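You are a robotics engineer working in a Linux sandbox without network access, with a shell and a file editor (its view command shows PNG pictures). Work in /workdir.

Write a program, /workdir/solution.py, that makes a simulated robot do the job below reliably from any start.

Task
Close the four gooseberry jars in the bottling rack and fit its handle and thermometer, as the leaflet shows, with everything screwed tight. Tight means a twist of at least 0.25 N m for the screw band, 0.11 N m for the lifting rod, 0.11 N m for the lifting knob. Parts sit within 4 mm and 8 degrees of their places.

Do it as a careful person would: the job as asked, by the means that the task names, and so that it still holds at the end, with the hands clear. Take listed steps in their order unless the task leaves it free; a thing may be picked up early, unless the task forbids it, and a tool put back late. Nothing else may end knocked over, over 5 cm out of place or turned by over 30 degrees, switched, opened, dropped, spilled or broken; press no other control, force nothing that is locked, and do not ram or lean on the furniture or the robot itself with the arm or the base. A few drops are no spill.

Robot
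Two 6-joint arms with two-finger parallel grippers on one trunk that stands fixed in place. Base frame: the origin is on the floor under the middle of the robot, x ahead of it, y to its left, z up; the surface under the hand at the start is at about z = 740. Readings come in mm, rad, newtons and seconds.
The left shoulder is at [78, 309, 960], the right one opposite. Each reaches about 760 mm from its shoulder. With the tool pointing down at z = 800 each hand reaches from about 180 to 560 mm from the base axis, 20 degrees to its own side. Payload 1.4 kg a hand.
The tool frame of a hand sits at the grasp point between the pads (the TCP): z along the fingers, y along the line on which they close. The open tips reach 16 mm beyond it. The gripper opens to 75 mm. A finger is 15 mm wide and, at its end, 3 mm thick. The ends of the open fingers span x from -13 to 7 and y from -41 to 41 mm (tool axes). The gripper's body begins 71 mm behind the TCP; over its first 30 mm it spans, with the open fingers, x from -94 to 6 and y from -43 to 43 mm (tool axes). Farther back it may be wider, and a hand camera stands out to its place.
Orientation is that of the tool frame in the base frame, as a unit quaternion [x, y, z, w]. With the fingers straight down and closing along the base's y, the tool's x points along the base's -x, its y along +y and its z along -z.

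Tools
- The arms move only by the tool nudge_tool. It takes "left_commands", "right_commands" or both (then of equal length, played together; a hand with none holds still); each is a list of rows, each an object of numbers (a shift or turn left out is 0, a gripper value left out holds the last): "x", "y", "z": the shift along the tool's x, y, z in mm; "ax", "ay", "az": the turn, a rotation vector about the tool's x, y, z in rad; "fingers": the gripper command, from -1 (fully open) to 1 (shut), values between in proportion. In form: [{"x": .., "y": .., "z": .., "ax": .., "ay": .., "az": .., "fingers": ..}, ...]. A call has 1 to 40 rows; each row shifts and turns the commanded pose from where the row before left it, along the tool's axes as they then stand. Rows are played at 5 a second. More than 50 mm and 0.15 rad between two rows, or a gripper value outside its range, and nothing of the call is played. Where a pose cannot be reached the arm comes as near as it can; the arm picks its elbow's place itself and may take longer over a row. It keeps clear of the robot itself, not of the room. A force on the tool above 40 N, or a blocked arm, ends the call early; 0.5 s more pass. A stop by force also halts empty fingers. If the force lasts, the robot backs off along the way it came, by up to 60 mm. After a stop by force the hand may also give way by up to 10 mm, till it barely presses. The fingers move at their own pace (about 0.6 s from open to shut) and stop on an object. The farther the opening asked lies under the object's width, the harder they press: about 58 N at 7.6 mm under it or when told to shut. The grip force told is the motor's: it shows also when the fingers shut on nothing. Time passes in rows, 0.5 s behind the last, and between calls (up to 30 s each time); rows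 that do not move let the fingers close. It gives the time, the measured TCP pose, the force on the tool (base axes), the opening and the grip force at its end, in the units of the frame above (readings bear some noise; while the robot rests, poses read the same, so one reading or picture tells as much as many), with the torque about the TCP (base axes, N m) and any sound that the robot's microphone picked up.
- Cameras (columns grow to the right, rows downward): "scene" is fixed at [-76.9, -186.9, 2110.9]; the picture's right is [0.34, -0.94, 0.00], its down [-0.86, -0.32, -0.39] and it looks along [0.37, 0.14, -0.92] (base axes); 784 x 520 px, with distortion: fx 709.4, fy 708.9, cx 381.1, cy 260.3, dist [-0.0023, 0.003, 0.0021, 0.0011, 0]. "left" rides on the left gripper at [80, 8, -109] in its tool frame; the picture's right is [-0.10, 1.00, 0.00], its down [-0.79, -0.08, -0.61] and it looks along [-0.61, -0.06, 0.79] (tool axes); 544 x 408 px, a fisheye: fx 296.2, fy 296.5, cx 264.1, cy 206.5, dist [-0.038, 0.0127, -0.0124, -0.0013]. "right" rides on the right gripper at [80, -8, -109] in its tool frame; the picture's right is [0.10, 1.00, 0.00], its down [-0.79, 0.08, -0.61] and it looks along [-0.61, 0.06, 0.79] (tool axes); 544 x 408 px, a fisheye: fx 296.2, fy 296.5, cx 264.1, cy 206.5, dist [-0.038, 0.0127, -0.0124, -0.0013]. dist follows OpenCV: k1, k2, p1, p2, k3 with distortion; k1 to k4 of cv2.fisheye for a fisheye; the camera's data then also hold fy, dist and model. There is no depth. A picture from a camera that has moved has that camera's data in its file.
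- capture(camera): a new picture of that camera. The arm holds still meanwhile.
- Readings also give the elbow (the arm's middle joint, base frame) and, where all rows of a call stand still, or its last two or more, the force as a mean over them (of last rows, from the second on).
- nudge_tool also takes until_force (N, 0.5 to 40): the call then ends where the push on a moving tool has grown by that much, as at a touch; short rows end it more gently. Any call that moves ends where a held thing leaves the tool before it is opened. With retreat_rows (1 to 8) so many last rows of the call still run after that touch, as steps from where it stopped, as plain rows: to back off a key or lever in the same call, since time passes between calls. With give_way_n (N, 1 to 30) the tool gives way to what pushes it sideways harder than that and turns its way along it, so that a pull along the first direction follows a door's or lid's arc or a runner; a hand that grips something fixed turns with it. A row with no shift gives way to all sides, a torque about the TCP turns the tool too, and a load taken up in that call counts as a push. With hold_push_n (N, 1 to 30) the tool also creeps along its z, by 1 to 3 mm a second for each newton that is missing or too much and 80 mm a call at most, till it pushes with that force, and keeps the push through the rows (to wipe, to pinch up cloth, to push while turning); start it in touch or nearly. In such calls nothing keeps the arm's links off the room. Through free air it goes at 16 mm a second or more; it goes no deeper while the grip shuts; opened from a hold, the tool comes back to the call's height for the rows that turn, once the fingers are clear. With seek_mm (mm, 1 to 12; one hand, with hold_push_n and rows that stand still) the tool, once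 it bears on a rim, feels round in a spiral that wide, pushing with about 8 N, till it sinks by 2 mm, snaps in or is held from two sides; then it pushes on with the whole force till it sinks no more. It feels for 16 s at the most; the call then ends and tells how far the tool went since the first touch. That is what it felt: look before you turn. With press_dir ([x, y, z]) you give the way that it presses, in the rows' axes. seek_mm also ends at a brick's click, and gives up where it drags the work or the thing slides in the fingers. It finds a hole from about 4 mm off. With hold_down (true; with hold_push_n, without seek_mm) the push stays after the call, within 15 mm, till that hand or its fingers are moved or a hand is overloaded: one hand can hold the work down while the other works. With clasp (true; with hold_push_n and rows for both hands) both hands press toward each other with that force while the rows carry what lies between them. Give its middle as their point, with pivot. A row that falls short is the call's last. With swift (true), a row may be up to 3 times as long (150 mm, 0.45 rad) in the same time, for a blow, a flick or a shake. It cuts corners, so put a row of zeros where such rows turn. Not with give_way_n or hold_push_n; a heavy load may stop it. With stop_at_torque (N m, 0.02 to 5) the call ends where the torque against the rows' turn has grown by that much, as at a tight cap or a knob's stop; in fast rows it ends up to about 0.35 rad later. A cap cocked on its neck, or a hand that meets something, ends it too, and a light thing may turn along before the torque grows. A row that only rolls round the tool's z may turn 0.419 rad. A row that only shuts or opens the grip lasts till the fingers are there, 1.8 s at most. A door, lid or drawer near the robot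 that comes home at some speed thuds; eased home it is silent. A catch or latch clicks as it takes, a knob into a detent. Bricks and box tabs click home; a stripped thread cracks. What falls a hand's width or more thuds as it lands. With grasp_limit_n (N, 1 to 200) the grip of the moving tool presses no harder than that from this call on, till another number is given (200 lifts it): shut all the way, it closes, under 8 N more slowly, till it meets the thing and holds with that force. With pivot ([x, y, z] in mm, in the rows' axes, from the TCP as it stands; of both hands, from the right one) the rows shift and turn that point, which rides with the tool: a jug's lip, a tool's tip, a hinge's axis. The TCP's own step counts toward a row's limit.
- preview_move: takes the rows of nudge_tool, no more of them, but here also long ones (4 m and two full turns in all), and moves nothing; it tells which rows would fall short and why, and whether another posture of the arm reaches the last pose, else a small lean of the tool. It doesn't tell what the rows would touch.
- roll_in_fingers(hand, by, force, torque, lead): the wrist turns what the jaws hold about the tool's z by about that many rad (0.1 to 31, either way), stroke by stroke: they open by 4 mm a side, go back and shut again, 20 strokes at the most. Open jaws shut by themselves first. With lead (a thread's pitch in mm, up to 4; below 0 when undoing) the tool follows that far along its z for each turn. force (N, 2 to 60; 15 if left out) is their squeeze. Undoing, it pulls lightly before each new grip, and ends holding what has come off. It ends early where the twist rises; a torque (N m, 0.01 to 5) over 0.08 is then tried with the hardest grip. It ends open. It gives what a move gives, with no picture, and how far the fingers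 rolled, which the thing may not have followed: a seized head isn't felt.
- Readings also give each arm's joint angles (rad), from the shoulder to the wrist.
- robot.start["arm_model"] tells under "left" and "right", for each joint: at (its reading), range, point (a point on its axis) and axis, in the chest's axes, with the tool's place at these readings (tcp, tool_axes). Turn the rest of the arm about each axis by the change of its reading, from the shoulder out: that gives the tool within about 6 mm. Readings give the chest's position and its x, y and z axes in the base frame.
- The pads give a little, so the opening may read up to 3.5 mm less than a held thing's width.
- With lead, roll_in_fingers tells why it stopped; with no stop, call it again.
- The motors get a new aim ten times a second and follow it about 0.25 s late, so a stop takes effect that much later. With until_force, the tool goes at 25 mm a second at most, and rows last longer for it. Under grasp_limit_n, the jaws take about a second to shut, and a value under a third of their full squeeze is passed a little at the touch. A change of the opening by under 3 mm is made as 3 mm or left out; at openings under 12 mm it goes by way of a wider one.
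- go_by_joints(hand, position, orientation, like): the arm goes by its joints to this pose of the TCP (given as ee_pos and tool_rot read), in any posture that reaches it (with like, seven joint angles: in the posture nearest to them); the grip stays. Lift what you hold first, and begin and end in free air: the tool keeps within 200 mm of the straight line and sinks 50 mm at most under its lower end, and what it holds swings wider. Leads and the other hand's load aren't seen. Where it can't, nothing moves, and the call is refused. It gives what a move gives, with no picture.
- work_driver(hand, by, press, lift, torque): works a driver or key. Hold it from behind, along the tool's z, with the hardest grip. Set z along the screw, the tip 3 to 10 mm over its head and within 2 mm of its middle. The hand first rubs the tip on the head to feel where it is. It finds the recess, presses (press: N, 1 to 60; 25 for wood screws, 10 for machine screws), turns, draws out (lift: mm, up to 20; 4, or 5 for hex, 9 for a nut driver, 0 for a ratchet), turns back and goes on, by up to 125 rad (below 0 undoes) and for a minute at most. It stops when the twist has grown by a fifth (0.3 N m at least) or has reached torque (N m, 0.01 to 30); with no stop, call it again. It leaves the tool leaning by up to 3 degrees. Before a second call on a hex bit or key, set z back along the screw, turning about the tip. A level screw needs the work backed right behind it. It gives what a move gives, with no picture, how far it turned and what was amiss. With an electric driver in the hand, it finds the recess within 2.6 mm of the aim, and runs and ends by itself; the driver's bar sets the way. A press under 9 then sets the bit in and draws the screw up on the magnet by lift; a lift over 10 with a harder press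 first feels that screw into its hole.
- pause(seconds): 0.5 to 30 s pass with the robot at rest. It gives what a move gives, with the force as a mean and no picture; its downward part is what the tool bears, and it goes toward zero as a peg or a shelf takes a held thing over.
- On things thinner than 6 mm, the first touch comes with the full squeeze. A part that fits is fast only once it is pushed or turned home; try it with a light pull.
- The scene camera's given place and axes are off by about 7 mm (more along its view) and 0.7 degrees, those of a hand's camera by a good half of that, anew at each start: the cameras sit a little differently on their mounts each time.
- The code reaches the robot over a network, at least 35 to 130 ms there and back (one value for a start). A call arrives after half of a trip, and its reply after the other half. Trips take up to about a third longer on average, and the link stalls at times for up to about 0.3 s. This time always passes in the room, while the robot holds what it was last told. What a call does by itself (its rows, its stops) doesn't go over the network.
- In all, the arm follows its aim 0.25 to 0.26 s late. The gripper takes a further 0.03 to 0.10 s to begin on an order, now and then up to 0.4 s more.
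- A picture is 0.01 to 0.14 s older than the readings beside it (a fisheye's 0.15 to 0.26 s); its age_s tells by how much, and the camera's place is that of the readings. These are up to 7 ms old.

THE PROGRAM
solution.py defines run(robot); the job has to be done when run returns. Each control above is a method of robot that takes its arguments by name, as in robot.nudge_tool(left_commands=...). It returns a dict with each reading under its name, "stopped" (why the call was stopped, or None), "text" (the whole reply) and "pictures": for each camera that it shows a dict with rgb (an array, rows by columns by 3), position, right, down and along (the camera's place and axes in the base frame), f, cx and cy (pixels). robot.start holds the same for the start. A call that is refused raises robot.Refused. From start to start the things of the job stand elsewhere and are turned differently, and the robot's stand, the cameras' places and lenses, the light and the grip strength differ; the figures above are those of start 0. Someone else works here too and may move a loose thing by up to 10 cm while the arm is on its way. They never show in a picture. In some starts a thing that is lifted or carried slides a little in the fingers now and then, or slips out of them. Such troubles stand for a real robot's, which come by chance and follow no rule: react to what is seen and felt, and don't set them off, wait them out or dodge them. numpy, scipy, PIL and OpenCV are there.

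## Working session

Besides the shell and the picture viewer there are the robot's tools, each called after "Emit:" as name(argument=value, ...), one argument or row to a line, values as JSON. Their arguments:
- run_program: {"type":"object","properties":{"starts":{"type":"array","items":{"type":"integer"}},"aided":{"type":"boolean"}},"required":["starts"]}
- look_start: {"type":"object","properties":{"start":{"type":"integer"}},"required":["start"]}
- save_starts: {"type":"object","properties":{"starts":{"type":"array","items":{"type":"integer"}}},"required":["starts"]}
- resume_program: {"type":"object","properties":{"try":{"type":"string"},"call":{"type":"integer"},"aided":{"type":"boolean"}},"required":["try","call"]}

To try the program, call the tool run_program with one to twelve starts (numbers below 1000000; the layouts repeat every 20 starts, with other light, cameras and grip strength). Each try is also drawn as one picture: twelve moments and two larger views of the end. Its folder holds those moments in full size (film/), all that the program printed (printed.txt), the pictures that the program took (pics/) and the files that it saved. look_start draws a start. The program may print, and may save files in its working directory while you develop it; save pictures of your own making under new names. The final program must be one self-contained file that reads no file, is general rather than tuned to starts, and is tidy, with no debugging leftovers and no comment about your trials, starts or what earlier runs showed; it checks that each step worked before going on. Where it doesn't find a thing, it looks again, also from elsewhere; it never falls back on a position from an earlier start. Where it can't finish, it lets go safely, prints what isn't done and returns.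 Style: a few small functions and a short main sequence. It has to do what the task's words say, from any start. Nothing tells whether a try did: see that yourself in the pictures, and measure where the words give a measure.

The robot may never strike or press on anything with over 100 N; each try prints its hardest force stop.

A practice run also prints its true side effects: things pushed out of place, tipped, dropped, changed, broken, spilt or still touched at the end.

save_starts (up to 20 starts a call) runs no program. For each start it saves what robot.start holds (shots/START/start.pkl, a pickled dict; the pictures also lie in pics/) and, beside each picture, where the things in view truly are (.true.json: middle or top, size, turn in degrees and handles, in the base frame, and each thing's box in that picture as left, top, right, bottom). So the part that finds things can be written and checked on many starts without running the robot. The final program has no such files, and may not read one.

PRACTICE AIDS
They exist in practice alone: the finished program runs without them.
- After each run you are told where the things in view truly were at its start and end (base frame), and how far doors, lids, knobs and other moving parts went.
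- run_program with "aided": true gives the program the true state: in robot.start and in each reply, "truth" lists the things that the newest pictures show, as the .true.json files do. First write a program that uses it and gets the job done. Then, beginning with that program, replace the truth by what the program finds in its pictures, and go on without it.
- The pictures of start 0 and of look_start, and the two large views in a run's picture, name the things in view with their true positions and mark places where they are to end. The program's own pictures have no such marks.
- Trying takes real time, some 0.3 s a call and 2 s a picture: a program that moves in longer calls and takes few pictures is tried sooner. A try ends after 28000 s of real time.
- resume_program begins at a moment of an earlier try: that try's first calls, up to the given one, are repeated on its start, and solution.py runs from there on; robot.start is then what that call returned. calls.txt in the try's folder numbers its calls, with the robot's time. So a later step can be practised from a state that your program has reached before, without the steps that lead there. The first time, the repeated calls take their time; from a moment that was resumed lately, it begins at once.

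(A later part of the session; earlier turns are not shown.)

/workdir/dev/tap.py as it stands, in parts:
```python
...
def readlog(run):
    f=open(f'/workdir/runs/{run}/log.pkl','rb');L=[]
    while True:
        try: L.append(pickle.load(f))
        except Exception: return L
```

```bash
cd /workdir; ls -la . src dev runs; wc -l src/*.py dev/*.py
```

```text
.:
total 40
drwxr-xr-x  8 agent agent 4096 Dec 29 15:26 .
drwxr-xr-x 22 root  root  4096 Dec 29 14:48 ..
drwxr-xr-x  3 agent agent 4096 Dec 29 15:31 dev
drwxr-xr-x  2 agent agent 4096 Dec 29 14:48 pics
drwxr-xr-x  9 agent agent 4096 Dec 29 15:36 runs
drwxr-xr-x 22 agent agent 4096 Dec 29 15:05 shots
-rw-r--r--  1 agent agent 2200 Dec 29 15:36 solution.py
drwxr-xr-x  2 agent agent 4096 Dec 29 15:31 src
drwxr-xr-x  3 agent agent 4096 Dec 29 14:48 start0

dev:
total 56
drwxr-xr-x 3 agent agent 4096 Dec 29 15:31 .
drwxr-xr-x 8 agent agent 4096 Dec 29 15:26 ..
drwxr-xr-x 2 agent agent 4096 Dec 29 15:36 __pycache__
-rw-r--r-- 1 agent agent 1225 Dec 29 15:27 caldata.py
-rw-r--r-- 1 agent agent 1911 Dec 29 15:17 cam.py
-rw-r--r-- 1 agent agent 2458 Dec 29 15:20 errfit.py
-rw-r--r-- 1 agent agent 2209 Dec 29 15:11 kin.py
-rw-r--r-- 1 agent agent 1919 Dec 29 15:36 lib.py
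-rw-r--r-- 1 agent agent 1189 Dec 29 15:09 mont.py
-rw-r--r-- 1 agent agent 4699 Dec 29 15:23 rackfit.py
-rw-r--r-- 1 agent agent 1283 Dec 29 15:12 rig.py
-rw-r--r-- 1 agent agent 4085 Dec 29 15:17 sfm.py
-rw-r--r-- 1 agent agent 1040 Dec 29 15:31 tap.py

runs:
total 36
drwxr-xr-x 9 agent agent 4096 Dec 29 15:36 .
drwxr-xr-x 8 agent agent 4096 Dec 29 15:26 ..
drwxr-xr-x 3 agent agent 4096 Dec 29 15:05 002_start1
drwxr-xr-x 4 agent agent 4096 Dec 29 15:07 003_start0
drwxr-xr-x 4 agent agent 4096 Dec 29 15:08 004_start0
drwxr-xr-x 4 agent agent 4096 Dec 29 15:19 005_start0
drwxr-xr-x 4 agent agent 4096 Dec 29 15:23 005_start18
drwxr-xr-x 4 agent agent 4096 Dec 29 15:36 006_start18
drwxr-xr-x 4 agent agent 4096 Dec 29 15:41 007_start18

src:
total 48
drwxr-xr-x 2 agent agent  4096 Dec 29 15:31 .
drwxr-xr-x 8 agent agent  4096 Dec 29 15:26 ..
-rw-r--r-- 1 agent agent  2352 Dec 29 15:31 a_geo.py
-rw-r--r-- 1 agent agent 10938 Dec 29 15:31 b_arm.py
-rw-r--r-- 1 agent agent   338 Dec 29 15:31 c_hand.py
-rw-r--r-- 1 agent agent  6995 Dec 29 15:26 c_view.py
-rw-r--r-- 1 agent agent  8546 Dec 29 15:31 d_rack.py
   90 src/a_geo.py
  224 src/b_arm.py
    9 src/c_hand.py
  148 src/c_view.py
  175 src/d_rack.py
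   17 dev/caldata.py
   37 dev/cam.py
   45 dev/errfit.py
   49 dev/kin.py
   35 dev/lib.py
   20 dev/mont.py
   82 dev/rackfit.py
   25 dev/rig.py
   72 dev/sfm.py
   23 dev/tap.py
 1051 total
```

```bash
cd /workdir; cat src/a_geo.py src/b_arm.py
```

```text
import itertools

import cv2
import numpy as np
from scipy.optimize import least_squares
from scipy.spatial.transform import Rotation

TABLE = 740.0
UP = np.array([0.0, 0.0, 1.0])


class Trouble(Exception):
    """A step did not work."""


# ---------------------------------------------------------------- geometry

def unit(v):
    return v / (np.linalg.norm(v, axis=-1, keepdims=True) + 1e-12)


def turn(vector):
    """Rotation matrix of a rotation vector."""
    return cv2.Rodrigues(np.asarray(vector, float))[0]


def turn_of(matrix):
    """Rotation vector of a rotation matrix."""
    return Rotation.from_matrix(matrix[:3, :3]).as_rotvec()


def frame(place=(0, 0, 0), axes=np.eye(3)):
    """One pose or many, from places and axes."""
    pose = np.zeros(np.broadcast_shapes(np.shape(place)[:-1], np.shape(axes)[:-2]) + (4, 4))
    pose[..., :3, :3], pose[..., :3, 3], pose[..., 3, 3] = axes, place, 1
    return pose


def spin(degrees):
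    return turn([0, 0, np.radians(degrees)])


def carry(pose, points):
    return np.asarray(points, float) @ pose[:3, :3].T + pose[:3, 3]


def inverse(pose):
    return frame(-pose[:3, :3].T @ pose[:3, 3], pose[:3, :3].T)


def shifted(pose, by):
    return frame(pose[..., :3, 3] + by, pose[..., :3, :3])


def nudged(pose, step):
    """The pose shifted by step[:3] and turned about itself by step[3:], in base axes."""
    return frame(pose[:3, 3] + step[:3], turn(step[3:]) @ pose[:3, :3])


def gap(a, b):
    """The step that takes pose a to pose b."""
    return np.r_[b[:3, 3] - a[:3, 3], turn_of(b[:3, :3] @ a[:3, :3].T)]


def squared(axes):
    u, _, vt = np.linalg.svd(np.asarray(axes, float))
    return u @ vt


def heading(pose):
    return np.degrees(np.arctan2(pose[1, 0], pose[0, 0]))


def lean(pose):
    return np.degrees(np.arccos(np.clip(pose[2, 2], -1, 1)))


def wrapped(degrees, period=360):
    return (degrees + period / 2) % period - period / 2


def pointing(yaw, pitch=0.0):
    """Tool axes: fingers down, tipped forward by pitch, the whole turned by yaw (degrees)."""
    return spin(yaw) @ turn([0, -np.radians(pitch), 0]) @ np.diag([-1.0, 1.0, -1.0])


def compass(count, offset=0.0):
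    """Level unit vectors all round."""
    angles = np.radians(offset) + np.arange(count) * 2 * np.pi / count
    return np.c_[np.cos(angles), np.sin(angles), np.zeros(count)]


# ---------------------------------------------------------------- arms

JOINTS = [0, 1, 3, 4, 5, 6]
PLAY = np.radians([0.14, 0.02, 0.02, 0.02, 0.05, 0.02])
ROW_KEYS = ("x", "y", "z", "ax", "ay", "az")
OPEN = 75.0

# A chain's errors: joint offsets, the camera's seat, the joints' give under weight, a shift of the whole.
ERROR_MEAN = np.r_[np.zeros(12), np.radians([0.03, 0.09, 0.15, 0.18]), np.zeros(3)]
ERROR_SPREAD = np.r_[np.radians([1.2, 1.2, 1.2, 3, 2, 2]), [2.5] * 3, np.radians([0.25] * 3),
                     np.radians([0.03, 0.04, 0.08, 0.1]), [6.0] * 3]


def turns(axis, angles):
    """Rotation matrices about one axis."""
    cross = np.cross(np.eye(3), axis)
    angles = np.asarray(angles)[..., None, None]
    return np.eye(3) + np.sin(angles) * cross + (1 - np.cos(angles)) * (cross @ cross)


def angle_about(axis, a, b):
    return np.arctan2(np.cross(a, b) @ axis, (a * b).sum(-1) - (a @ axis) * (b @ axis))


def apply(matrices, vectors):
    return (matrices @ vectors[..., None])[..., 0]


class Chain:
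    """An arm's kinematics, as read and as they truly are."""

    def __init__(self, start, side):
        model, chest = start["arm_model"][side], np.array(start["chest position"])
        self.rest = np.array(model["at"])[JOINTS]
        self.low, self.high = np.array(model["range"])[JOINTS].T
        self.points = np.array(model["point"])[JOINTS] + chest
        self.axes = unit(np.array(model["axis"])[JOINTS])
        self.tool = frame(model["tcp"] + chest, squared(np.transpose(model["tool_axes"])))
        self.mount = inverse(self.tool) @ camera_pose(start["pictures"][side])
        self.wrist = self.points[4] + self.axes[4] * ((self.points[5] - self.points[4]) @ self.axes[4])
        self.errors = ERROR_MEAN.copy()

    def links(self, angles):
        """Tool poses, and each joint's place and axis, for one or many postures."""
        axes, origin = np.eye(3), np.zeros(3)
        places, lines = [], []
        for j, (point, axis) in enumerate(zip(self.points, self.axes)):
            place = origin + axes @ point
            axes = axes @ turns(axis, angles[..., j] - self.rest[j])
            origin = place - axes @ point
            places.append(origin + axes @ point)
            lines.append(axes @ axis)
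        return frame(origin, axes) @ self.tool, np.stack(places, -2), np.stack(lines, -2)

    def solve(self, poses):
        """Joint angles for one or many tool poses, and how far they keep from their ends (below 0: out of reach)."""
        moved = poses @ inverse(self.tool)
        base, shoulder, elbow, hinge = self.points[:4]
        first, side, fifth, sixth = self.axes[[0, 1, 4, 5]]
        wrist = apply(moved[..., :3, :3], self.wrist) + moved[..., :3, 3]
        swing = angle_about(first, self.wrist - base, wrist - base)
        back = turns(first, -swing)
        wrist, axes = apply(back, wrist - base) + base, back @ moved[..., :3, :3]
        sway = np.arcsin(np.clip((axes @ sixth) @ side, -1, 1)) - np.arcsin(sixth @ side)
        sway = sway * np.sign(np.cross(fifth, sixth) @ side)
        pitch = angle_about(side, turns(fifth, sway) @ sixth, axes @ sixth)
        roll = angle_about(sixth, fifth, (turns(fifth, -sway) @ turns(side, -pitch) @ axes) @ fifth)
        span = wrist - turns(side, pitch) @ (self.wrist - hinge) - shoulder
        upper, fore = elbow - shoulder, hinge - elbow
        cosine = ((span * span).sum(-1) - upper @ upper - fore @ fore) / (2 * np.sqrt((upper @ upper) * (fore @ fore)))
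        bend = np.arccos(np.clip(cosine, -1, 1)) - angle_about(side, upper, fore)
        lift = angle_about(side, upper + turns(side, bend) @ fore, span)
        angles = self.rest + np.stack([swing, lift, bend, pitch - lift - bend, sway, roll], -1)
        angles = wrapped(angles - (self.low + self.high) / 2, 2 * np.pi) + (self.low + self.high) / 2
        room = np.minimum(angles - self.low, self.high - angles).min(-1)
        return angles, np.minimum(room, 5 * (0.985 - cosine))

    def twist(self, angles, errors):
        """How far the joints truly stand from their readings."""
        tool, places, lines = self.links(angles)
        centres = np.concatenate([(places[..., 1:3, :] + places[..., 2:4, :]) / 2, places[..., 4:, :],
                                  (tool @ [-40, 0, -110, 1])[..., None, :3]], -2)
        weights = np.array([15, 14, 4.5, 4, 8]) * 1e-3
        twist = np.zeros(angles.shape) + errors[:6]
        for j in range(1, 5):
            lever = weights[j - 1:] @ (centres[..., j - 1:, :] - places[..., j:j + 1, :])
            twist[..., j] += errors[11 + j] * (np.cross(UP, lever) * lines[..., j, :]).sum(-1)
        return twist

    def shift(self, errors):
        """The readings are about right where the hand works, whatever the joints' offsets."""
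        return errors[16:] + self.tool[:3, 3] - self.links(self.rest + self.twist(self.rest, errors))[0][:3, 3]

    def true_tool(self, angles, errors=None):
        errors = self.errors if errors is None else errors
        return shifted(self.links(angles + self.twist(angles, errors))[0], self.shift(errors))

    def true_mount(self, errors=None):
        return nudged(self.mount, (self.errors if errors is None else errors)[6:12])

    def readings_for(self, poses):
        """The joint readings at which the tool truly has these poses, and the room left to the joints' ends."""
        angles = self.solve(shifted(poses, -self.shift(self.errors)))[0]
        angles = angles - self.twist(angles, self.errors)
        reached = np.abs(self.true_tool(angles) - poses)[..., :3, 3].max(-1) < 1
        return angles, np.where(reached, self.solve(self.links(angles)[0])[1], -1)


def line(start, end, step=30.0, swing=6.0):
    """Poses along a straight move, at most step mm and swing degrees apart."""
    whole = gap(start, end)
    count = int(max(np.linalg.norm(whole[:3]) / step, np.degrees(np.linalg.norm(whole[3:])) / swing)) + 1
    return np.array([nudged(start, whole * (i + 1) / count) for i in range(count)])


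def grip_command(width):
    return float(np.clip(1 - 2 * width / OPEN, -1, 1))


class Arm:
    """One arm, moved and read in true poses."""

    def __init__(self, robot, side):
        self.robot, self.side, self.chain = robot, side, Chain(robot.start, side)
        self.angles, self.slack, self.sag = self.chain.rest, np.zeros(6), np.zeros(6)
        self.note(robot.start)
        self.aim = self.read

    def note(self, reply):
        self.reply = reply
        self.width, self.force, self.torque, self.squeeze = (
            np.array(reply[f"{self.side}_{k}"]) for k in ("gripper_width", "contact_force", "ft_torque", "grasp_force"))
        self.note_pose(frame(reply[self.side + "_ee_pos"], Rotation.from_quat(reply[self.side + "_tool_rot"]).as_matrix()))

    def note_pose(self, read):
        self.read = read
        self.pass_by(self.chain.solve(read)[0])

    def pass_by(self, angles):
        """Follow the play in the gears as the motors go to new angles."""
        self.slack = np.clip(self.slack - (angles - self.angles), -PLAY, PLAY)
        self.angles = angles

    @property
    def pose(self):
        return self.chain.true_tool(self.angles + self.slack)

    def send(self, rows, **options):
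        """Play rows; where the robot has moved the aim itself, take the aim anew from the readings."""
        self.note(self.robot.nudge_tool(**{self.side + "_commands": rows}, **options))
        halted = bool(self.reply["stopped"]) or "out of reach" in self.reply["text"]
        if halted or {"hold_push_n", "give_way_n"} & set(options):
            self.aim, self.sag = self.read, np.zeros(6)
        return not halted

    def rows_to(self, goals):
        rows = []
        for goal in goals:
            for pose in line(self.aim, nudged(goal, self.sag), 49, 8.4):
                step = inverse(self.aim) @ pose
                rows.append(dict(zip(ROW_KEYS, np.r_[step[:3, 3], turn_of(step)].tolist())))
                self.aim = pose
        return rows

    def follow_angles(self, postures, width=None, rest=0, **options):
        """Go through postures (as read), a row each; False if the robot stopped short."""
        rows = self.rows_to(self.chain.links(postures)[0]) + [{"x": 0.0} for _ in range(rest)]
        if width is not None:
            rows[0]["fingers"] = grip_command(width)
        for angles in postures[:-1] if np.abs(postures[-1] - self.angles).max() > 0.1 else ():
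            self.pass_by(angles)
        return all(self.send(rows[i:i + 40], **options) for i in range(0, len(rows), 40))

    def follow(self, poses, **options):
        angles, room = self.chain.readings_for(np.asarray(poses))
        if room.min() < -0.02:
            raise Trouble(f"the {self.side} hand cannot reach {np.round(poses[-1][:3, 3])}")
        return self.follow_angles(angles, **options)

    def glide(self, pose, step=30.0, **options):
        """Move in a straight line."""
        return self.follow(line(self.pose, pose, step), **options)

    def swing_path(self, start, end):
        """Postures from one to another, easing in and out."""
        poses = self.chain.links(np.linspace(start, end, 5))[0]
        steps = np.array([gap(a, b) for a, b in zip(poses, poses[1:])])
        count = int(max(np.linalg.norm(steps[:, :3], axis=1).sum() / 36, np.linalg.norm(steps[:, 3:], axis=1).sum() / 0.115)) + 2
        pace = np.minimum(np.minimum(np.arange(count) + 0.6, count - 0.4 - np.arange(count)), 1.5)
        return start + np.cumsum(pace)[:, None] / pace.sum() * (end - start)

    def swing(self, pose, **options):
        """Move by the joints."""
        angles, room = self.chain.readings_for(pose)
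        if room < 0:
            raise Trouble(f"the {self.side} hand cannot reach {np.round(pose[:3, 3])}")
        self.sag = np.zeros(6)
        return self.follow_angles(self.swing_path(self.angles, angles), **options)

    def settle(self, pose, within=0.6, tries=5):
        """Correct the aim till the hand rests at a pose in free air."""
        for _ in range(tries):
            miss = gap(self.pose, pose)
            if np.linalg.norm(miss[:3]) < within and np.linalg.norm(miss[3:]) < 0.012:
                break
            self.sag = np.clip(self.sag + miss * [0.9, 0.9, 0.9, 0.6, 0.6, 0.6], -SAG_LIMIT, SAG_LIMIT)
            self.follow([pose], rest=1)

    def grip(self, width, **options):
        """Set the fingers and wait for them."""
        self.send([{"fingers": grip_command(width)}, {"x": 0.0}], **options)

    def look(self):
        picture = self.robot.capture(camera=self.side)["pictures"][self.side]
        self.note_pose(camera_pose(picture) @ inverse(self.chain.mount))
        view = View(picture, self.pose @ self.chain.true_mount())
        view.angles, view.tool = self.angles + self.slack, self.pose
        hide_hand(view, self.width)
        return view


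SAG_LIMIT = np.array([15, 15, 15, 0.05, 0.05, 0.05])
```

```bash
cd /workdir; cat src/c_view.py src/c_hand.py src/d_rack.py
```

```text
# ---------------------------------------------------------------- pictures

BRIGHT = np.array([1, 1, 1.0]) / 3
WARM = np.array([1, 0, -1.0]) / 2


def camera_pose(picture):
    return frame(picture["position"], squared(np.transpose([picture[k] for k in ("right", "down", "along")])))


class View:
    """A picture with its lens, its camera's pose and the pixels that the hand leaves free."""

    def __init__(self, picture, pose):
        self.pose, self.dist, self.fisheye = pose, picture["dist"], picture["model"] == "fisheye"
        self.focal = np.array([picture["f"], picture["fy"]])
        self.centre = np.array([picture["cx"], picture["cy"]])
        self.rgb = cv2.GaussianBlur(np.float32(picture["rgb"]), (0, 0), 0.6)
        self.free = np.ones(self.rgb.shape[:2], np.uint8)
        if self.fisheye:
            rows, columns = np.indices(self.free.shape)
            self.free[np.hypot(columns - self.centre[0], rows - self.centre[1]) > 0.98 * self.focal[0]] = 0

    @property
    def eye(self):
        return self.pose[:3, 3]

    def bend(self, radius):
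        """The lens's factor on an angle (fisheye) or on its tangent."""
        k, square = self.dist, radius * radius
        return 1 + square * (k[0] + square * (k[1] + (square * (k[2] + square * k[3]) if self.fisheye else 0)))

    def pixels(self, points):
        local = (np.asarray(points, float) - self.eye) @ self.pose[:3, :3]
        off = np.hypot(local[..., 0], local[..., 1]) + 1e-9
        angle = np.minimum(np.arctan2(off, local[..., 2]), 1.3)
        radius = angle if self.fisheye else np.tan(angle)
        return local[..., :2] * (radius * self.bend(radius) / off)[..., None] * self.focal + self.centre

    def rays(self, pixels):
        flat = (np.asarray(pixels, float) - self.centre) / self.focal
        radius = seen = np.linalg.norm(flat, axis=-1, keepdims=True)
        for _ in range(8):
            radius = np.minimum(seen / self.bend(radius), 1.3)
        angle = radius if self.fisheye else np.arctan(radius)
        return np.concatenate([unit(flat) * np.sin(angle), np.cos(angle)], -1) @ self.pose[:3, :3].T

    def ground(self, pixels, height):
        rays = self.rays(pixels)
        return self.eye + rays * (height - self.eye[2]) / rays[..., 2:]

    def shows(self, pixels):
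        return sample(self.free, pixels, cv2.INTER_NEAREST) > 0

    def colours(self, pixels):
        return sample(self.rgb, pixels)


def sample(image, pixels, method=cv2.INTER_LINEAR):
    pixels = np.float32(pixels)
    flat = pixels.reshape(-1, 2)
    grid = np.resize(flat, (len(flat) // 1024 + 1, 1024, 2))
    values = cv2.remap(image, grid, None, method).reshape(-1, *image.shape[2:])
    return values[:len(flat)].reshape(pixels.shape[:-1] + image.shape[2:])


class Edges:
    """Points on a thing's visible edges, in its own frame.

    Each has the edge's direction, a direction that leads across it, and the change of colour that way
    (zeros where any change will do)."""

    def __init__(self, points, along, across, change):
        self.points = np.reshape(points, (-1, 3)).astype(float)
        self.along, self.across, self.change = (np.broadcast_to(a, self.points.shape) for a in (along, across, change))

    def fields(self):
        return self.points, self.along, self.across, self.change

    def __getitem__(self, chosen):
        return Edges(*(a[chosen] for a in self.fields()))

    def __add__(self, other):
        return Edges(*(np.vstack(pair) for pair in zip(self.fields(), other.fields())))

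    def drawn(self, view, pose):
        """Pixels and unit normals in a view."""
        pixels, along, across = view.pixels(carry(pose, [self.points, self.points + 0.3 * self.along,
                                                         self.points + 0.3 * self.across]))
        normals = unit((along - pixels)[:, ::-1] * [1, -1])
        return pixels, normals * np.where(((across - pixels) * normals).sum(1) < 0, -1, 1)[:, None]


def steps_across(view, pixels, normals, change, reach):
    """For each edge point, the size of the colour step at half-pixel offsets along its normal."""
    offsets = np.arange(-reach - 1, reach + 1.01, 0.5)
    line = pixels[:, None] + offsets[:, None] * normals[:, None]
    sideways = (normals[:, ::-1] * [1, -1])[:, None]
    profile = sum(view.colours(line + k * sideways) for k in (-1, 0, 1)) / 3
    steps = profile[:, 2:] - profile[:, :-2]
    sizes = np.where(change.any(1)[:, None], (steps * change[:, None]).sum(2), np.linalg.norm(steps, axis=2) / 1.7)
    return offsets[1:-1], sizes * view.shows(line[:, 1:-1])


def find_edges(view, pose, edges, reach):
    """The edges that the view can show, where it has them, their normals and their strength."""
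    pixels, normals = edges.drawn(view, pose)
    shown = view.shows(pixels)
    edges, pixels, normals = edges[shown], pixels[shown], normals[shown]
    offsets, sizes = steps_across(view, pixels, normals, edges.change, reach)
    left, middle, right = sizes[:, :-2], sizes[:, 1:-1], sizes[:, 2:]
    peaks = middle * ((middle >= left) & (middle >= right))
    best = np.argmax(np.sqrt(np.maximum(peaks, 0)) * np.exp(-0.5 * (offsets[1:-1] / reach) ** 2), 1)
    a, b, c, strength = (v[np.arange(len(best)), best] for v in (left, middle, right, peaks))
    offset = offsets[best + 1] + 0.5 * np.clip(0.5 * (a - c) / np.minimum(a - 2 * b + c, -1e-6), -1, 1)
    return edges, pixels + offset[:, None] * normals, normals, np.clip((strength - 1.5) / 4, 0, 1)


class Fit:
    """A pose fitted to edges, with the share of them that it meets and its information matrix."""

    def __init__(self, pose, share, count, information):
        self.pose, self.share, self.count, self.information = pose, share, count, information


def fit_pose(views, pose, outline, spread, reaches=(6, 4, 3, 2, 2)):
    """Move a pose till the outline lies on the views' edges; spread is its prior (mm and degrees, base axes)."""
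    prior, stiffness = pose, 1 / (np.r_[spread[:3], np.radians(spread[3:])] + 1e-6) ** 2
    probes = np.diag([0.1, 0.1, 0.1, 0.002, 0.002, 0.002])
    for reach in reaches:
        found = [(v, *find_edges(v, pose, outline(carry(inverse(pose), v.eye)), reach)) for v in views]
        trust = np.concatenate([f[4] for f in found])

        def misses(at):
            return np.concatenate([((v.pixels(carry(at, e.points)) - px) * n).sum(1) for v, e, px, n, _ in found])

        miss = misses(pose)
        slope = np.array([(misses(nudged(pose, p)) - miss) / p.sum() for p in probes])
        for _ in range(3):
            weights = trust / (1 + (miss / (0.25 * reach + 0.1)) ** 2) ** 2
            information = (slope * weights) @ slope.T
            step = np.linalg.solve(information + np.diag(stiffness), stiffness * gap(pose, prior) - slope @ (weights * miss))
            pose = nudged(pose, step)
            miss = misses(pose)
    met = trust * (np.abs(miss) < 0.8)
    return Fit(pose, met.sum() / max(len(met), 1), met.sum(), information)


def hand_points(poses, width):
    local = np.array([[0, s * 41, 16, 1] for s in (-1, 1)] + [[x, s * 60, -71, 1] for s in (-1, 1) for x in (-94, 6)] + [[80, 0, -95, 1]], float)
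    return np.swapaxes(poses @ local.T, -1, -2)[..., :3]


def hide_hand(view, width):
    view.free[(view.rgb.max(2) < 110) & (blueness(view.rgb) < .05)] = 0


# ---------------------------------------------------------------- the rack

POCKETS = np.array([[47, -47, 0], [47, 47, 0], [-47, -47, 0], [-47, 47, 0.0]])
SLEEVE = np.array([75.0, 0, 0])


def circle(centre, radius, change, count=32):
    out = compass(count)
    return Edges(centre + radius * out, np.cross(UP, out), out, change)


def hexagon(centre, apothem, change, count=6):
    out = np.repeat(compass(6, 30), count, 0)
    along = np.cross(UP, out)
    spots = np.tile(np.linspace(-0.42, 0.42, count), 6)[:, None] * apothem
    return Edges(centre + apothem * out + spots * along, along, out, change)


def facing(edges, eye):
    return (unit(eye - edges.points) * edges.across).sum(1)


def rack_outline(eye, filled=()):
    """The pockets' rims and the plate's sides, less what the pockets, the sleeve and jars in them hide."""
    out = np.repeat(compass(4), 20, 0)
    along = np.cross(UP, out)
    plate = Edges(out * [89.3, 87.3, 0] + np.tile(np.linspace(-62, 62, 20), 4)[:, None] * along + 4.6 * UP, along, out, WARM)
    edges = plate[facing(plate, eye) < 0]
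    for index, pocket in enumerate(POCKETS):
        outer, inner = hexagon(pocket + 26 * UP, 30, -BRIGHT), hexagon(pocket + 26 * UP, 26.8, BRIGHT)
        edges += outer[facing(outer, eye) > 0.15]
        if index not in filled:
            edges += inner[facing(inner, eye) < -0.15]
    sight = unit(eye - edges.points)
    heights = np.arange(7, 100, 3.0)
    passing = edges.points[:, None] + sight[:, None] * ((heights - edges.points[:, 2:]) / sight[:, 2:])[..., None]
    blocked = (np.linalg.norm((passing - SLEEVE)[..., :2], axis=2) < 12) & (heights < 52)
    for index, pocket in enumerate(POCKETS):
        inside = ((passing - pocket) @ compass(6, 30).T).max(2)
        blocked |= (inside < 32) & (heights < 26) | (inside < 28) & (index in filled)
    return edges[~(blocked & (heights > edges.points[:, 2:] + 1.5)).any(1)]


def blueness(rgb):
    return (rgb[..., 2] - rgb[..., 0]) / (rgb[..., 2] + rgb[..., 0] + 20)


def table_grid(step, height, near=(450, 0), half=(300, 650)):
    x, y = np.meshgrid(*(np.arange(c - h, c + h + 1e-6, step) for c, h in zip(near[:2], half)), indexing="ij")
    return np.stack([x, y, np.full(x.shape, float(height))], -1)


def disc_mean(image, radius):
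    kernel = np.float32(np.hypot(*np.ogrid[-int(radius):int(radius) + 1, -int(radius):int(radius) + 1]) <= radius)
    return cv2.filter2D(np.float32(image), -1, kernel / kernel.sum())


def rack_guess(view, near=(450, 0), half=(300, 500)):
    """The place on the table that is bluest against its surroundings."""
    grid = table_grid(4, TABLE + 12, near, half)
    pixels = view.pixels(grid)
    blue = blueness(view.colours(pixels))
    blue = np.minimum(np.where(view.shows(pixels), blue, np.median(blue)), 0.2)
    inner = disc_mean(blue, 22)
    score = inner - (disc_mean(blue, 34) * 34 ** 2 - disc_mean(blue, 27) * 27 ** 2) / (34 ** 2 - 27 ** 2)
    score += disc_mean(blue > 0.1, 22) / 4
    return frame([*grid.reshape(-1, 3)[score.argmax(), :2], TABLE])


def edge_score(view, pose, edges, shifts, reach):
    """How well the edges are met when their picture is shifted by each of some pixel offsets."""
    pixels, normals = edges.drawn(view, pose)
    moved = pixels + shifts[:, None]
    steps = ((view.colours(moved + reach * normals) - view.colours(moved - reach * normals)) * edges.change).sum(2)
    return (np.tanh(steps / 15) * view.shows(moved)).mean(1)


def spot_rack(view, guess, doubt, yaws=(0,), scales=(1,)):
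    """The rack's pose as one view has it; the guess may be off by doubt pixels."""
    loose = [30, 30, 30, 6, 6, 6]
    shifts = table_grid(2, 0, (0, 0), (doubt, doubt))[..., :2].reshape(-1, 2)
    trials = []
    for yaw in yaws:
        for scale in scales:
            pose = frame(view.eye + scale * (guess[:3, 3] - view.eye), spin(yaw) @ guess[:3, :3])
            scores = edge_score(view, pose, rack_outline(carry(inverse(pose), view.eye)), shifts, 1.5)
            ray = view.rays(view.pixels(pose[:3, 3]) + shifts[scores.argmax()])
            swing = turn(np.cross(unit(pose[:3, 3] - view.eye), ray))
            trials.append((scores.max(), frame(view.eye + swing @ (pose[:3, 3] - view.eye), swing @ pose[:3, :3])))
    trials.sort(key=lambda trial: -trial[0])
    fits = [fit_pose([view], pose, rack_outline, loose, (6, 5, 4, 3, 2, 2)) for _, pose in trials[:3]]
    return max(fits, key=lambda fit: fit.count)


# ---------------------------------------------------------------- calibration

class Sighting:
    """The rack's pose in a hand camera's frame, with the joint angles at the time."""

    def __init__(self, view, fit):
        self.angles, self.local = view.angles, inverse(view.pose) @ fit.pose
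        noise = np.linalg.inv(fit.information * 4 + 1e-6 * np.eye(6)) + np.diag(np.r_[[0.3] * 3, np.radians([0.07] * 3)] ** 2)
        self.whiten = np.linalg.cholesky(np.linalg.inv(noise)).T


def calibrate(sightings, rack):
    """Set the chains' errors so that all sightings (a list for each chain) show one level rack; returns its pose."""
    def unpack(x):
        return frame([x[0], x[1], TABLE], spin(x[2])), ERROR_MEAN + ERROR_SPREAD * x[3:].reshape(len(sightings), -1)

    def misses(x):
        rack, errors = unpack(x)
        result = [x[3:]]
        for (chain, seen), error in zip(sightings.items(), errors):
            racks = chain.true_tool(np.array([s.angles for s in seen]), error) @ chain.true_mount(error) @ [s.local for s in seen]
            steps = np.c_[racks[:, :3, 3] - rack[:3, 3], Rotation.from_matrix(racks[:, :3, :3] @ rack[:3, :3].T).as_rotvec()]
            steps = apply(np.array([s.whiten for s in seen]), steps)
            result.append((steps / (1 + (steps ** 2).sum(1, keepdims=True) / 15) ** 0.3).ravel())
        return np.concatenate(result)

    guess = np.r_[rack[:2, 3], heading(rack), np.ravel([(chain.errors - ERROR_MEAN) / ERROR_SPREAD for chain in sightings])]
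    rack, errors = unpack(least_squares(misses, guess, ftol=1e-4, max_nfev=20).x)
    for chain, error in zip(sightings, errors):
        chain.errors = error
    return rack


def aimed(arm, target, axes, distance, above=-16.0):
    """The tool pose with these axes whose camera sees a point at that distance, so many degrees off its middle."""
    mount = arm.chain.true_mount()
    sight = mount[:3, :3] @ [0, np.sin(np.radians(above)), np.cos(np.radians(above))]
    return frame(target - apply(axes, mount[:3, 3] + distance * sight), axes)


def bearing(arm, place):
    return np.degrees(np.arctan2(*(place[:2] - arm.chain.points[0, :2])[::-1]))


def rack_stations(arm, rack, floor):
    """Reachable poses over the floor height that see the rack from many sides, the most unlike ones first."""
    poses = []
    for tip, roll, sway, distance in itertools.product(range(-30, 41, 10), range(-100, 101, 20), (-20, 0, 20), range(220, 421, 40)):
        axes = spin(bearing(arm, rack[:3, 3])) @ turn(np.radians([sway, -tip, 0])) @ pointing(roll)
        poses.append(aimed(arm, rack[:3, 3] + 15 * UP, axes, distance, -20))
    poses = np.array(poses)
    angles, room = arm.chain.readings_for(poses)
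    sight = rack[:3, 3] - (poses @ arm.chain.mount)[:, :3, 3]
    good = (room > 0.15) & (hand_points(poses, OPEN)[..., 2].min(1) > floor) & (unit(sight)[:, 2] < -0.7) & (poses[:, 0, 3] < 560)
    poses, angles, cost = poses[good], angles[good], np.linalg.norm(sight[good], axis=1) / 150
    chosen = [np.argmin(cost + np.abs(angles[:, 5]) + np.abs(angles[:, 4] - np.pi / 2))]
    while len(chosen) < min(12, len(poses)):
        apart = np.linalg.norm((angles[:, None] - angles[chosen]) * [2, 1.5, 1.5, 1.5, 1.5, 0.7], axis=2).min(1)
        chosen.append(np.argmax(apart - 0.5 * cost))
    return poses[chosen]


def learn_arm(arm, rack, sightings, count=8):
    """Look at the rack from many postures and work out the arm's errors."""
    seen = []
    for pose in rack_stations(arm, rack, TABLE + 185):
        if arm.chain.readings_for(pose)[1] < 0.03 or not arm.swing(pose, rest=2):
            continue
        view = arm.look()
        fit = spot_rack(view, rack, 16) if seen else spot_rack(view, rack, 46, (-8, -4, 0, 4, 8), (0.94, 1, 1.06))
        if fit.share > 0.6 and fit.count > 60:
            seen.append(Sighting(view, fit))
            sightings[arm.chain] = seen
            rack = calibrate(sightings, rack)
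        if len(seen) == count:
            break
    if len(seen) < 4:
        raise Trouble(f"the {arm.side} camera does not find the rack")
    return rack
```

```bash
cd /workdir; cat dev/lib.py dev/tap.py dev/mont.py solution.py
```

```text
import os
os.environ.setdefault('OMP_NUM_THREADS','1');os.environ.setdefault('OPENBLAS_NUM_THREADS','1')
import glob,pickle,sys,json,time
for _f in sorted(glob.glob('/workdir/src/[a-y]_*.py')): exec(compile(open(_f).read(),_f,'exec'))
cv2.setNumThreads(1)
np.set_printoptions(precision=2,suppress=True,linewidth=200)
from mont import mont
from tap import Tap,readlog
def load(run): return pickle.load(open(f'/workdir/runs/{run}/log.pkl','rb'))
_look=Arm.look
def _look2(self):
    v=_look(self)
    if isinstance(self.robot,Tap):
        v.n=self.robot.n
        self.robot.put(dict(kind='view',side=self.side,pose=v.pose,tool=v.tool,angles=v.angles,width=float(self.width),errors=self.chain.errors,mount=self.chain.true_mount(),tag=getattr(self.robot,'tag','') if 'tag' in self.robot.__dict__ else ''))
    return v
Arm.look=_look2
def views(run,L=None,only=None):
    L=L or readlog(run);out=[]
    for i,d in enumerate(L):
        if d['kind']=='view' and (only is None or only(d)):
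            c=[e for e in L[:i] if e['kind']=='capture'][-1];p=dict(c['reply']['pictures'][d['side']])
            p['rgb']=cv2.imread(f"/workdir/runs/{run}/pics/{d['n']:03d}_{d['side']}.png")[...,::-1]
            v=View(p,d['pose']);v.__dict__.update({k:d[k] for k in('tool','angles','width','errors','tag','n','side','mount')});v.raw=p['rgb'];v.truth=c['reply'].get('truth');hide_hand(v,v.width);out.append(v)
    return out
def resumed(robot,run,upto=10**9):
    L=readlog(run);now=robot.start;print('resume keys',[k for k in now if not k.startswith(('left','right'))])
    robot=Tap(robot);robot.start=L[0]['reply'];A={h:Arm(robot,h) for h in('left','right')}
    robot.f.seek(0);robot.f.truncate();robot.put(L[0])
    for d in L:
        if d['n']>upto: break
        if d['kind']=='view': A[d['side']].chain.errors=d['errors']
    r=robot.pause(seconds=.5)
    for a in A.values(): a.note(r);a.aim=a.read
    return robot,A,L
# development-only recorder: wraps the robot and logs every call without the pixels
import pickle,time
class Tap:
    def __init__(s,robot):
        s._r=robot;s.start=robot.start;s.Refused=robot.Refused;s.f=open('log.pkl','wb');s.n=0;s.truth=robot.start.get('truth');s.clock=robot.start.get('clock',0)
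        s.put(dict(kind='start',reply=s.strip(robot.start)))
    def strip(s,r):
        r=dict(r)
        if r.get('pictures'): r['pictures']={c:{k:v for k,v in p.items() if k!='rgb'} for c,p in r['pictures'].items()}
        return r
    def put(s,d): d['n']=s.n;pickle.dump(d,s.f);s.f.flush()
    def __getattr__(s,name):
        def call(**kw):
            r=getattr(s._r,name)(**kw);s.n+=1
            if r.get('truth'): s.truth=r['truth']
            s.clock=r.get('clock',s.clock)
            s.put(dict(kind=name,args=kw,reply=s.strip(r)));return r
        return call
def readlog(run):
    f=open(f'/workdir/runs/{run}/log.pkl','rb');L=[]
    while True:
        try: L.append(pickle.load(f))
        except Exception: return L
import cv2,numpy as np,sys,os
def mont(files,out,cols=3,rot=True,scale=1,crop=None):
    ims=[]
    for f in files:
        im=cv2.imread(f) if isinstance(f,str) else f
        if crop: im=im[crop[1]:crop[3],crop[0]:crop[2]]
        if rot: im=im[::-1,::-1].copy()
        if scale!=1: im=cv2.resize(im,None,fx=scale,fy=scale,interpolation=cv2.INTER_CUBIC if scale>1 else cv2.INTER_AREA)
        im=np.ascontiguousarray(im)
        if isinstance(f,str): cv2.putText(im,os.path.basename(f)[:-4],(3,14),0,.5,(0,255,255),1)
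        ims.append(im)
    h=max(i.shape[0] for i in ims); w=max(i.shape[1] for i in ims)
    rows=(len(ims)+cols-1)//cols
    M=np.zeros((rows*h,cols*w,3),np.uint8)
    for k,im in enumerate(ims): M[k//cols*h:k//cols*h+im.shape[0],k%cols*w:k%cols*w+im.shape[1]]=im
    cv2.imwrite(out,M)
if __name__=='__main__':
    import argparse
    a=argparse.ArgumentParser(); a.add_argument('f',nargs='+'); a.add_argument('-o',default='/tmp/m.png'); a.add_argument('-c',type=int,default=3); a.add_argument('-s',type=float,default=1); a.add_argument('-n',action='store_true'); a.add_argument('--crop',type=int,nargs=4)
    a=a.parse_args(); mont(a.f,a.o,a.c,not a.n,a.s,a.crop)
import sys;sys.path.insert(0,'/workdir/dev')
from lib import *
def run(robot):
    robot,A,log=resumed(robot,'006_start18');L,R=A['left'],A['right']
    park={'left':frame([230,480,970],pointing(20)),'right':frame([230,-480,970],pointing(-20))}
    rack=[d for d in log if d['kind']=='rack'][0]['pose']
    def up(a,T,safe):
        T=shifted(T,[0,0,max(0,safe-T[2,3])])
        while a.chain.readings_for(T)[1]<.03: T=frame(T[:3,3],spin(bearing(a,T[:3,3]))@turn([0,-.05,0])@spin(-bearing(a,T[:3,3]))@T[:3,:3])
        a.swing(T)
    def close(a,name,target,specs,safe=940):
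        robot.tag=name;target=np.array(target,float);first=True
        for yaw,pitch,d in specs:
            T=aimed(a,target,pointing(yaw,pitch),d,-14)
            if a.chain.readings_for(T)[1]<.03: print('skip',name,yaw,pitch);continue
            if first: up(a,T,safe);first=False
            a.swing(T,rest=2);a.look()
        up(a,a.pose,safe)
    0 and close(R,'jar',[449,-213,800],[(10,10,190),(60,0,180),(-50,0,180),(10,35,180),(10,-20,190)])
    0 and close(R,'band',[410,-342,760],[(0,0,170),(-40,0,170),(-40,25,170),(0,-25,170)],900)
    close(R,'rack',carry(rack,[0,0,20]),[(30,5,190),(-30,5,180),(80,0,180),(20,30,190)],900)
    close(R,'sleeve',carry(rack,[75,0,40]),[(30,15,170),(70,10,170)],900)
    robot.tag='fingers'
    R.swing(frame([470,-330,870],pointing(0,0)),rest=2)
    for w in(75,45,15,0): R.grip(w);R.look()
    R.grip(75);R.swing(park['right'])
    close(L,'ring',[410,135,763],[(-20,0,160),(-70,0,160),(-70,30,170),(-30,-25,165)])
    close(L,'lid',[485,210,760],[(-30,10,170),(-10,10,170),(-20,35,190)])
    close(L,'knob',[400,412,760],[(30,0,160),(70,0,160),(30,30,170),(30,50,190),(30,-25,165)])
    close(L,'rod',[410,300,850],[(0,5,190),(-60,10,200),(60,10,200),(0,40,220)],950)
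    close(L,'thermo',[560,285,850],[(0,25,210),(-30,35,220),(30,35,220)],950)
    robot.tag='fingers'
    L.swing(frame([400,130,900],pointing(-30,0)),rest=2)
    for w in(75,45,15,0): L.grip(w);L.look()
    L.grip(75)
    robot.tag='other'
    L.swing(frame([330,200,980],pointing(-90,35)),rest=2)
    for yaw in(0,90,-90,45):
        R.swing(frame([340,-30,930],pointing(yaw,0)),rest=2);R.look();L.look()
```

```bash
cd /workdir; cat > /tmp/a.py <<'E'
import sys;sys.path.insert(0,'/workdir/dev')
from lib import *
for run in('006_start18','007_start18'):
    L=readlog(run)
    print(run,[(d['n'],d['side'][0],d['tag']) for d in L if d['kind']=='view'])
E
python /tmp/a.py; ls runs/006_start18/pics runs/007_start18/pics | tr '\n' ' '; ls start0 start0/pics
```

```text
006_start18 [(5, 'r', 'cal'), (7, 'r', 'cal'), (9, 'r', 'cal'), (11, 'r', 'cal'), (13, 'r', 'cal'), (15, 'r', 'cal'), (17, 'r', 'cal'), (19, 'r', 'cal'), (21, 'r', 'cal'), (23, 'r', 'cal'), (26, 'l', 'cal'), (28, 'l', 'cal'), (30, 'l', 'cal'), (32, 'l', 'cal'), (34, 'l', 'cal'), (36, 'l', 'cal'), (38, 'l', 'cal'), (40, 'l', 'cal'), (42, 'l', 'cal'), (44, 'l', 'cal'), (48, 'r', 'jar'), (50, 'r', 'jar'), (52, 'r', 'jar'), (54, 'r', 'jar'), (58, 'r', 'band'), (60, 'r', 'band'), (62, 'r', 'band')]
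007_start18 [(4, 'r', 'rack'), (6, 'r', 'rack'), (8, 'r', 'rack'), (13, 'r', 'fingers'), (15, 'r', 'fingers'), (17, 'r', 'fingers'), (19, 'r', 'fingers'), (24, 'l', 'ring'), (26, 'l', 'ring'), (28, 'l', 'ring'), (32, 'l', 'lid'), (34, 'l', 'lid'), (36, 'l', 'lid'), (40, 'l', 'knob'), (42, 'l', 'knob'), (44, 'l', 'knob'), (46, 'l', 'knob'), (50, 'l', 'rod'), (52, 'l', 'rod'), (54, 'l', 'rod'), (56, 'l', 'rod'), (60, 'l', 'thermo'), (62, 'l', 'thermo'), (64, 'l', 'thermo'), (68, 'l', 'fingers'), (70, 'l', 'fingers'), (72, 'l', 'fingers'), (74, 'l', 'fingers'), (78, 'r', 'other'), (79, 'l', 'other'), (81, 'r', 'other'), (82, 'l', 'other')]
runs/006_start18/pics: 000_left.json 000_left.png 000_right.json 000_right.png 000_scene.json 000_scene.png 003_scene.json 003_scene.png 005_right.json 005_right.png 008_right.json 008_right.png 011_right.json 011_right.png 013_right.json 013_right.png 016_right.json 016_right.png 019_right.json 019_right.png 022_right.json 022_right.png 024_right.json 024_right.png 027_right.json 027_right.png 029_right.json 029_right.png 033_left.json 033_left.png 036_left.json 036_left.png 039_left.json 039_left.png 041_left.json 041_left.png 044_left.json 044_left.png 046_left.json 046_left.png 049_left.json 049_left.png 051_left.json 051_left.png 054_left.json 054_left.png 057_left.json 057_left.png 062_right.json 062_right.png 064_right.json 064_right.png 067_right.json 067_right.png 069_right.json 069_right.png 074_right.json 074_right.png 076_right.json 076_right.png 078_right.json 078_right.png  runs/007_start18/pics: 086_right.json 086_right.png 088_right.json 088_right.png 090_right.json 090_right.png 096_right.json 096_right.png 098_right.json 098_right.png 100_right.json 100_right.png 103_right.json 103_right.png 109_left.json 109_left.png 111_left.json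 111_left.png 113_left.json 113_left.png 118_left.json 118_left.png 120_left.json 120_left.png 122_left.json 122_left.png 127_left.json 127_left.png 129_left.json 129_left.png 131_left.json 131_left.png 133_left.json 133_left.png 138_left.json 138_left.png 140_left.json 140_left.png 142_left.json 142_left.png 145_left.json 145_left.png 149_left.json 149_left.png 151_left.json 151_left.png 153_left.json 153_left.png 158_left.json 158_left.png 160_left.json 160_left.png 162_left.json 162_left.png 164_left.json 164_left.png 169_right.json 169_right.png 170_left.json 170_left.png 172_right.json 172_right.png 173_left.json 173_left.png start0:
pics

start0/pics:
000_left.json
000_left.png
000_right.json
000_right.png
000_scene.json
000_scene.png
```

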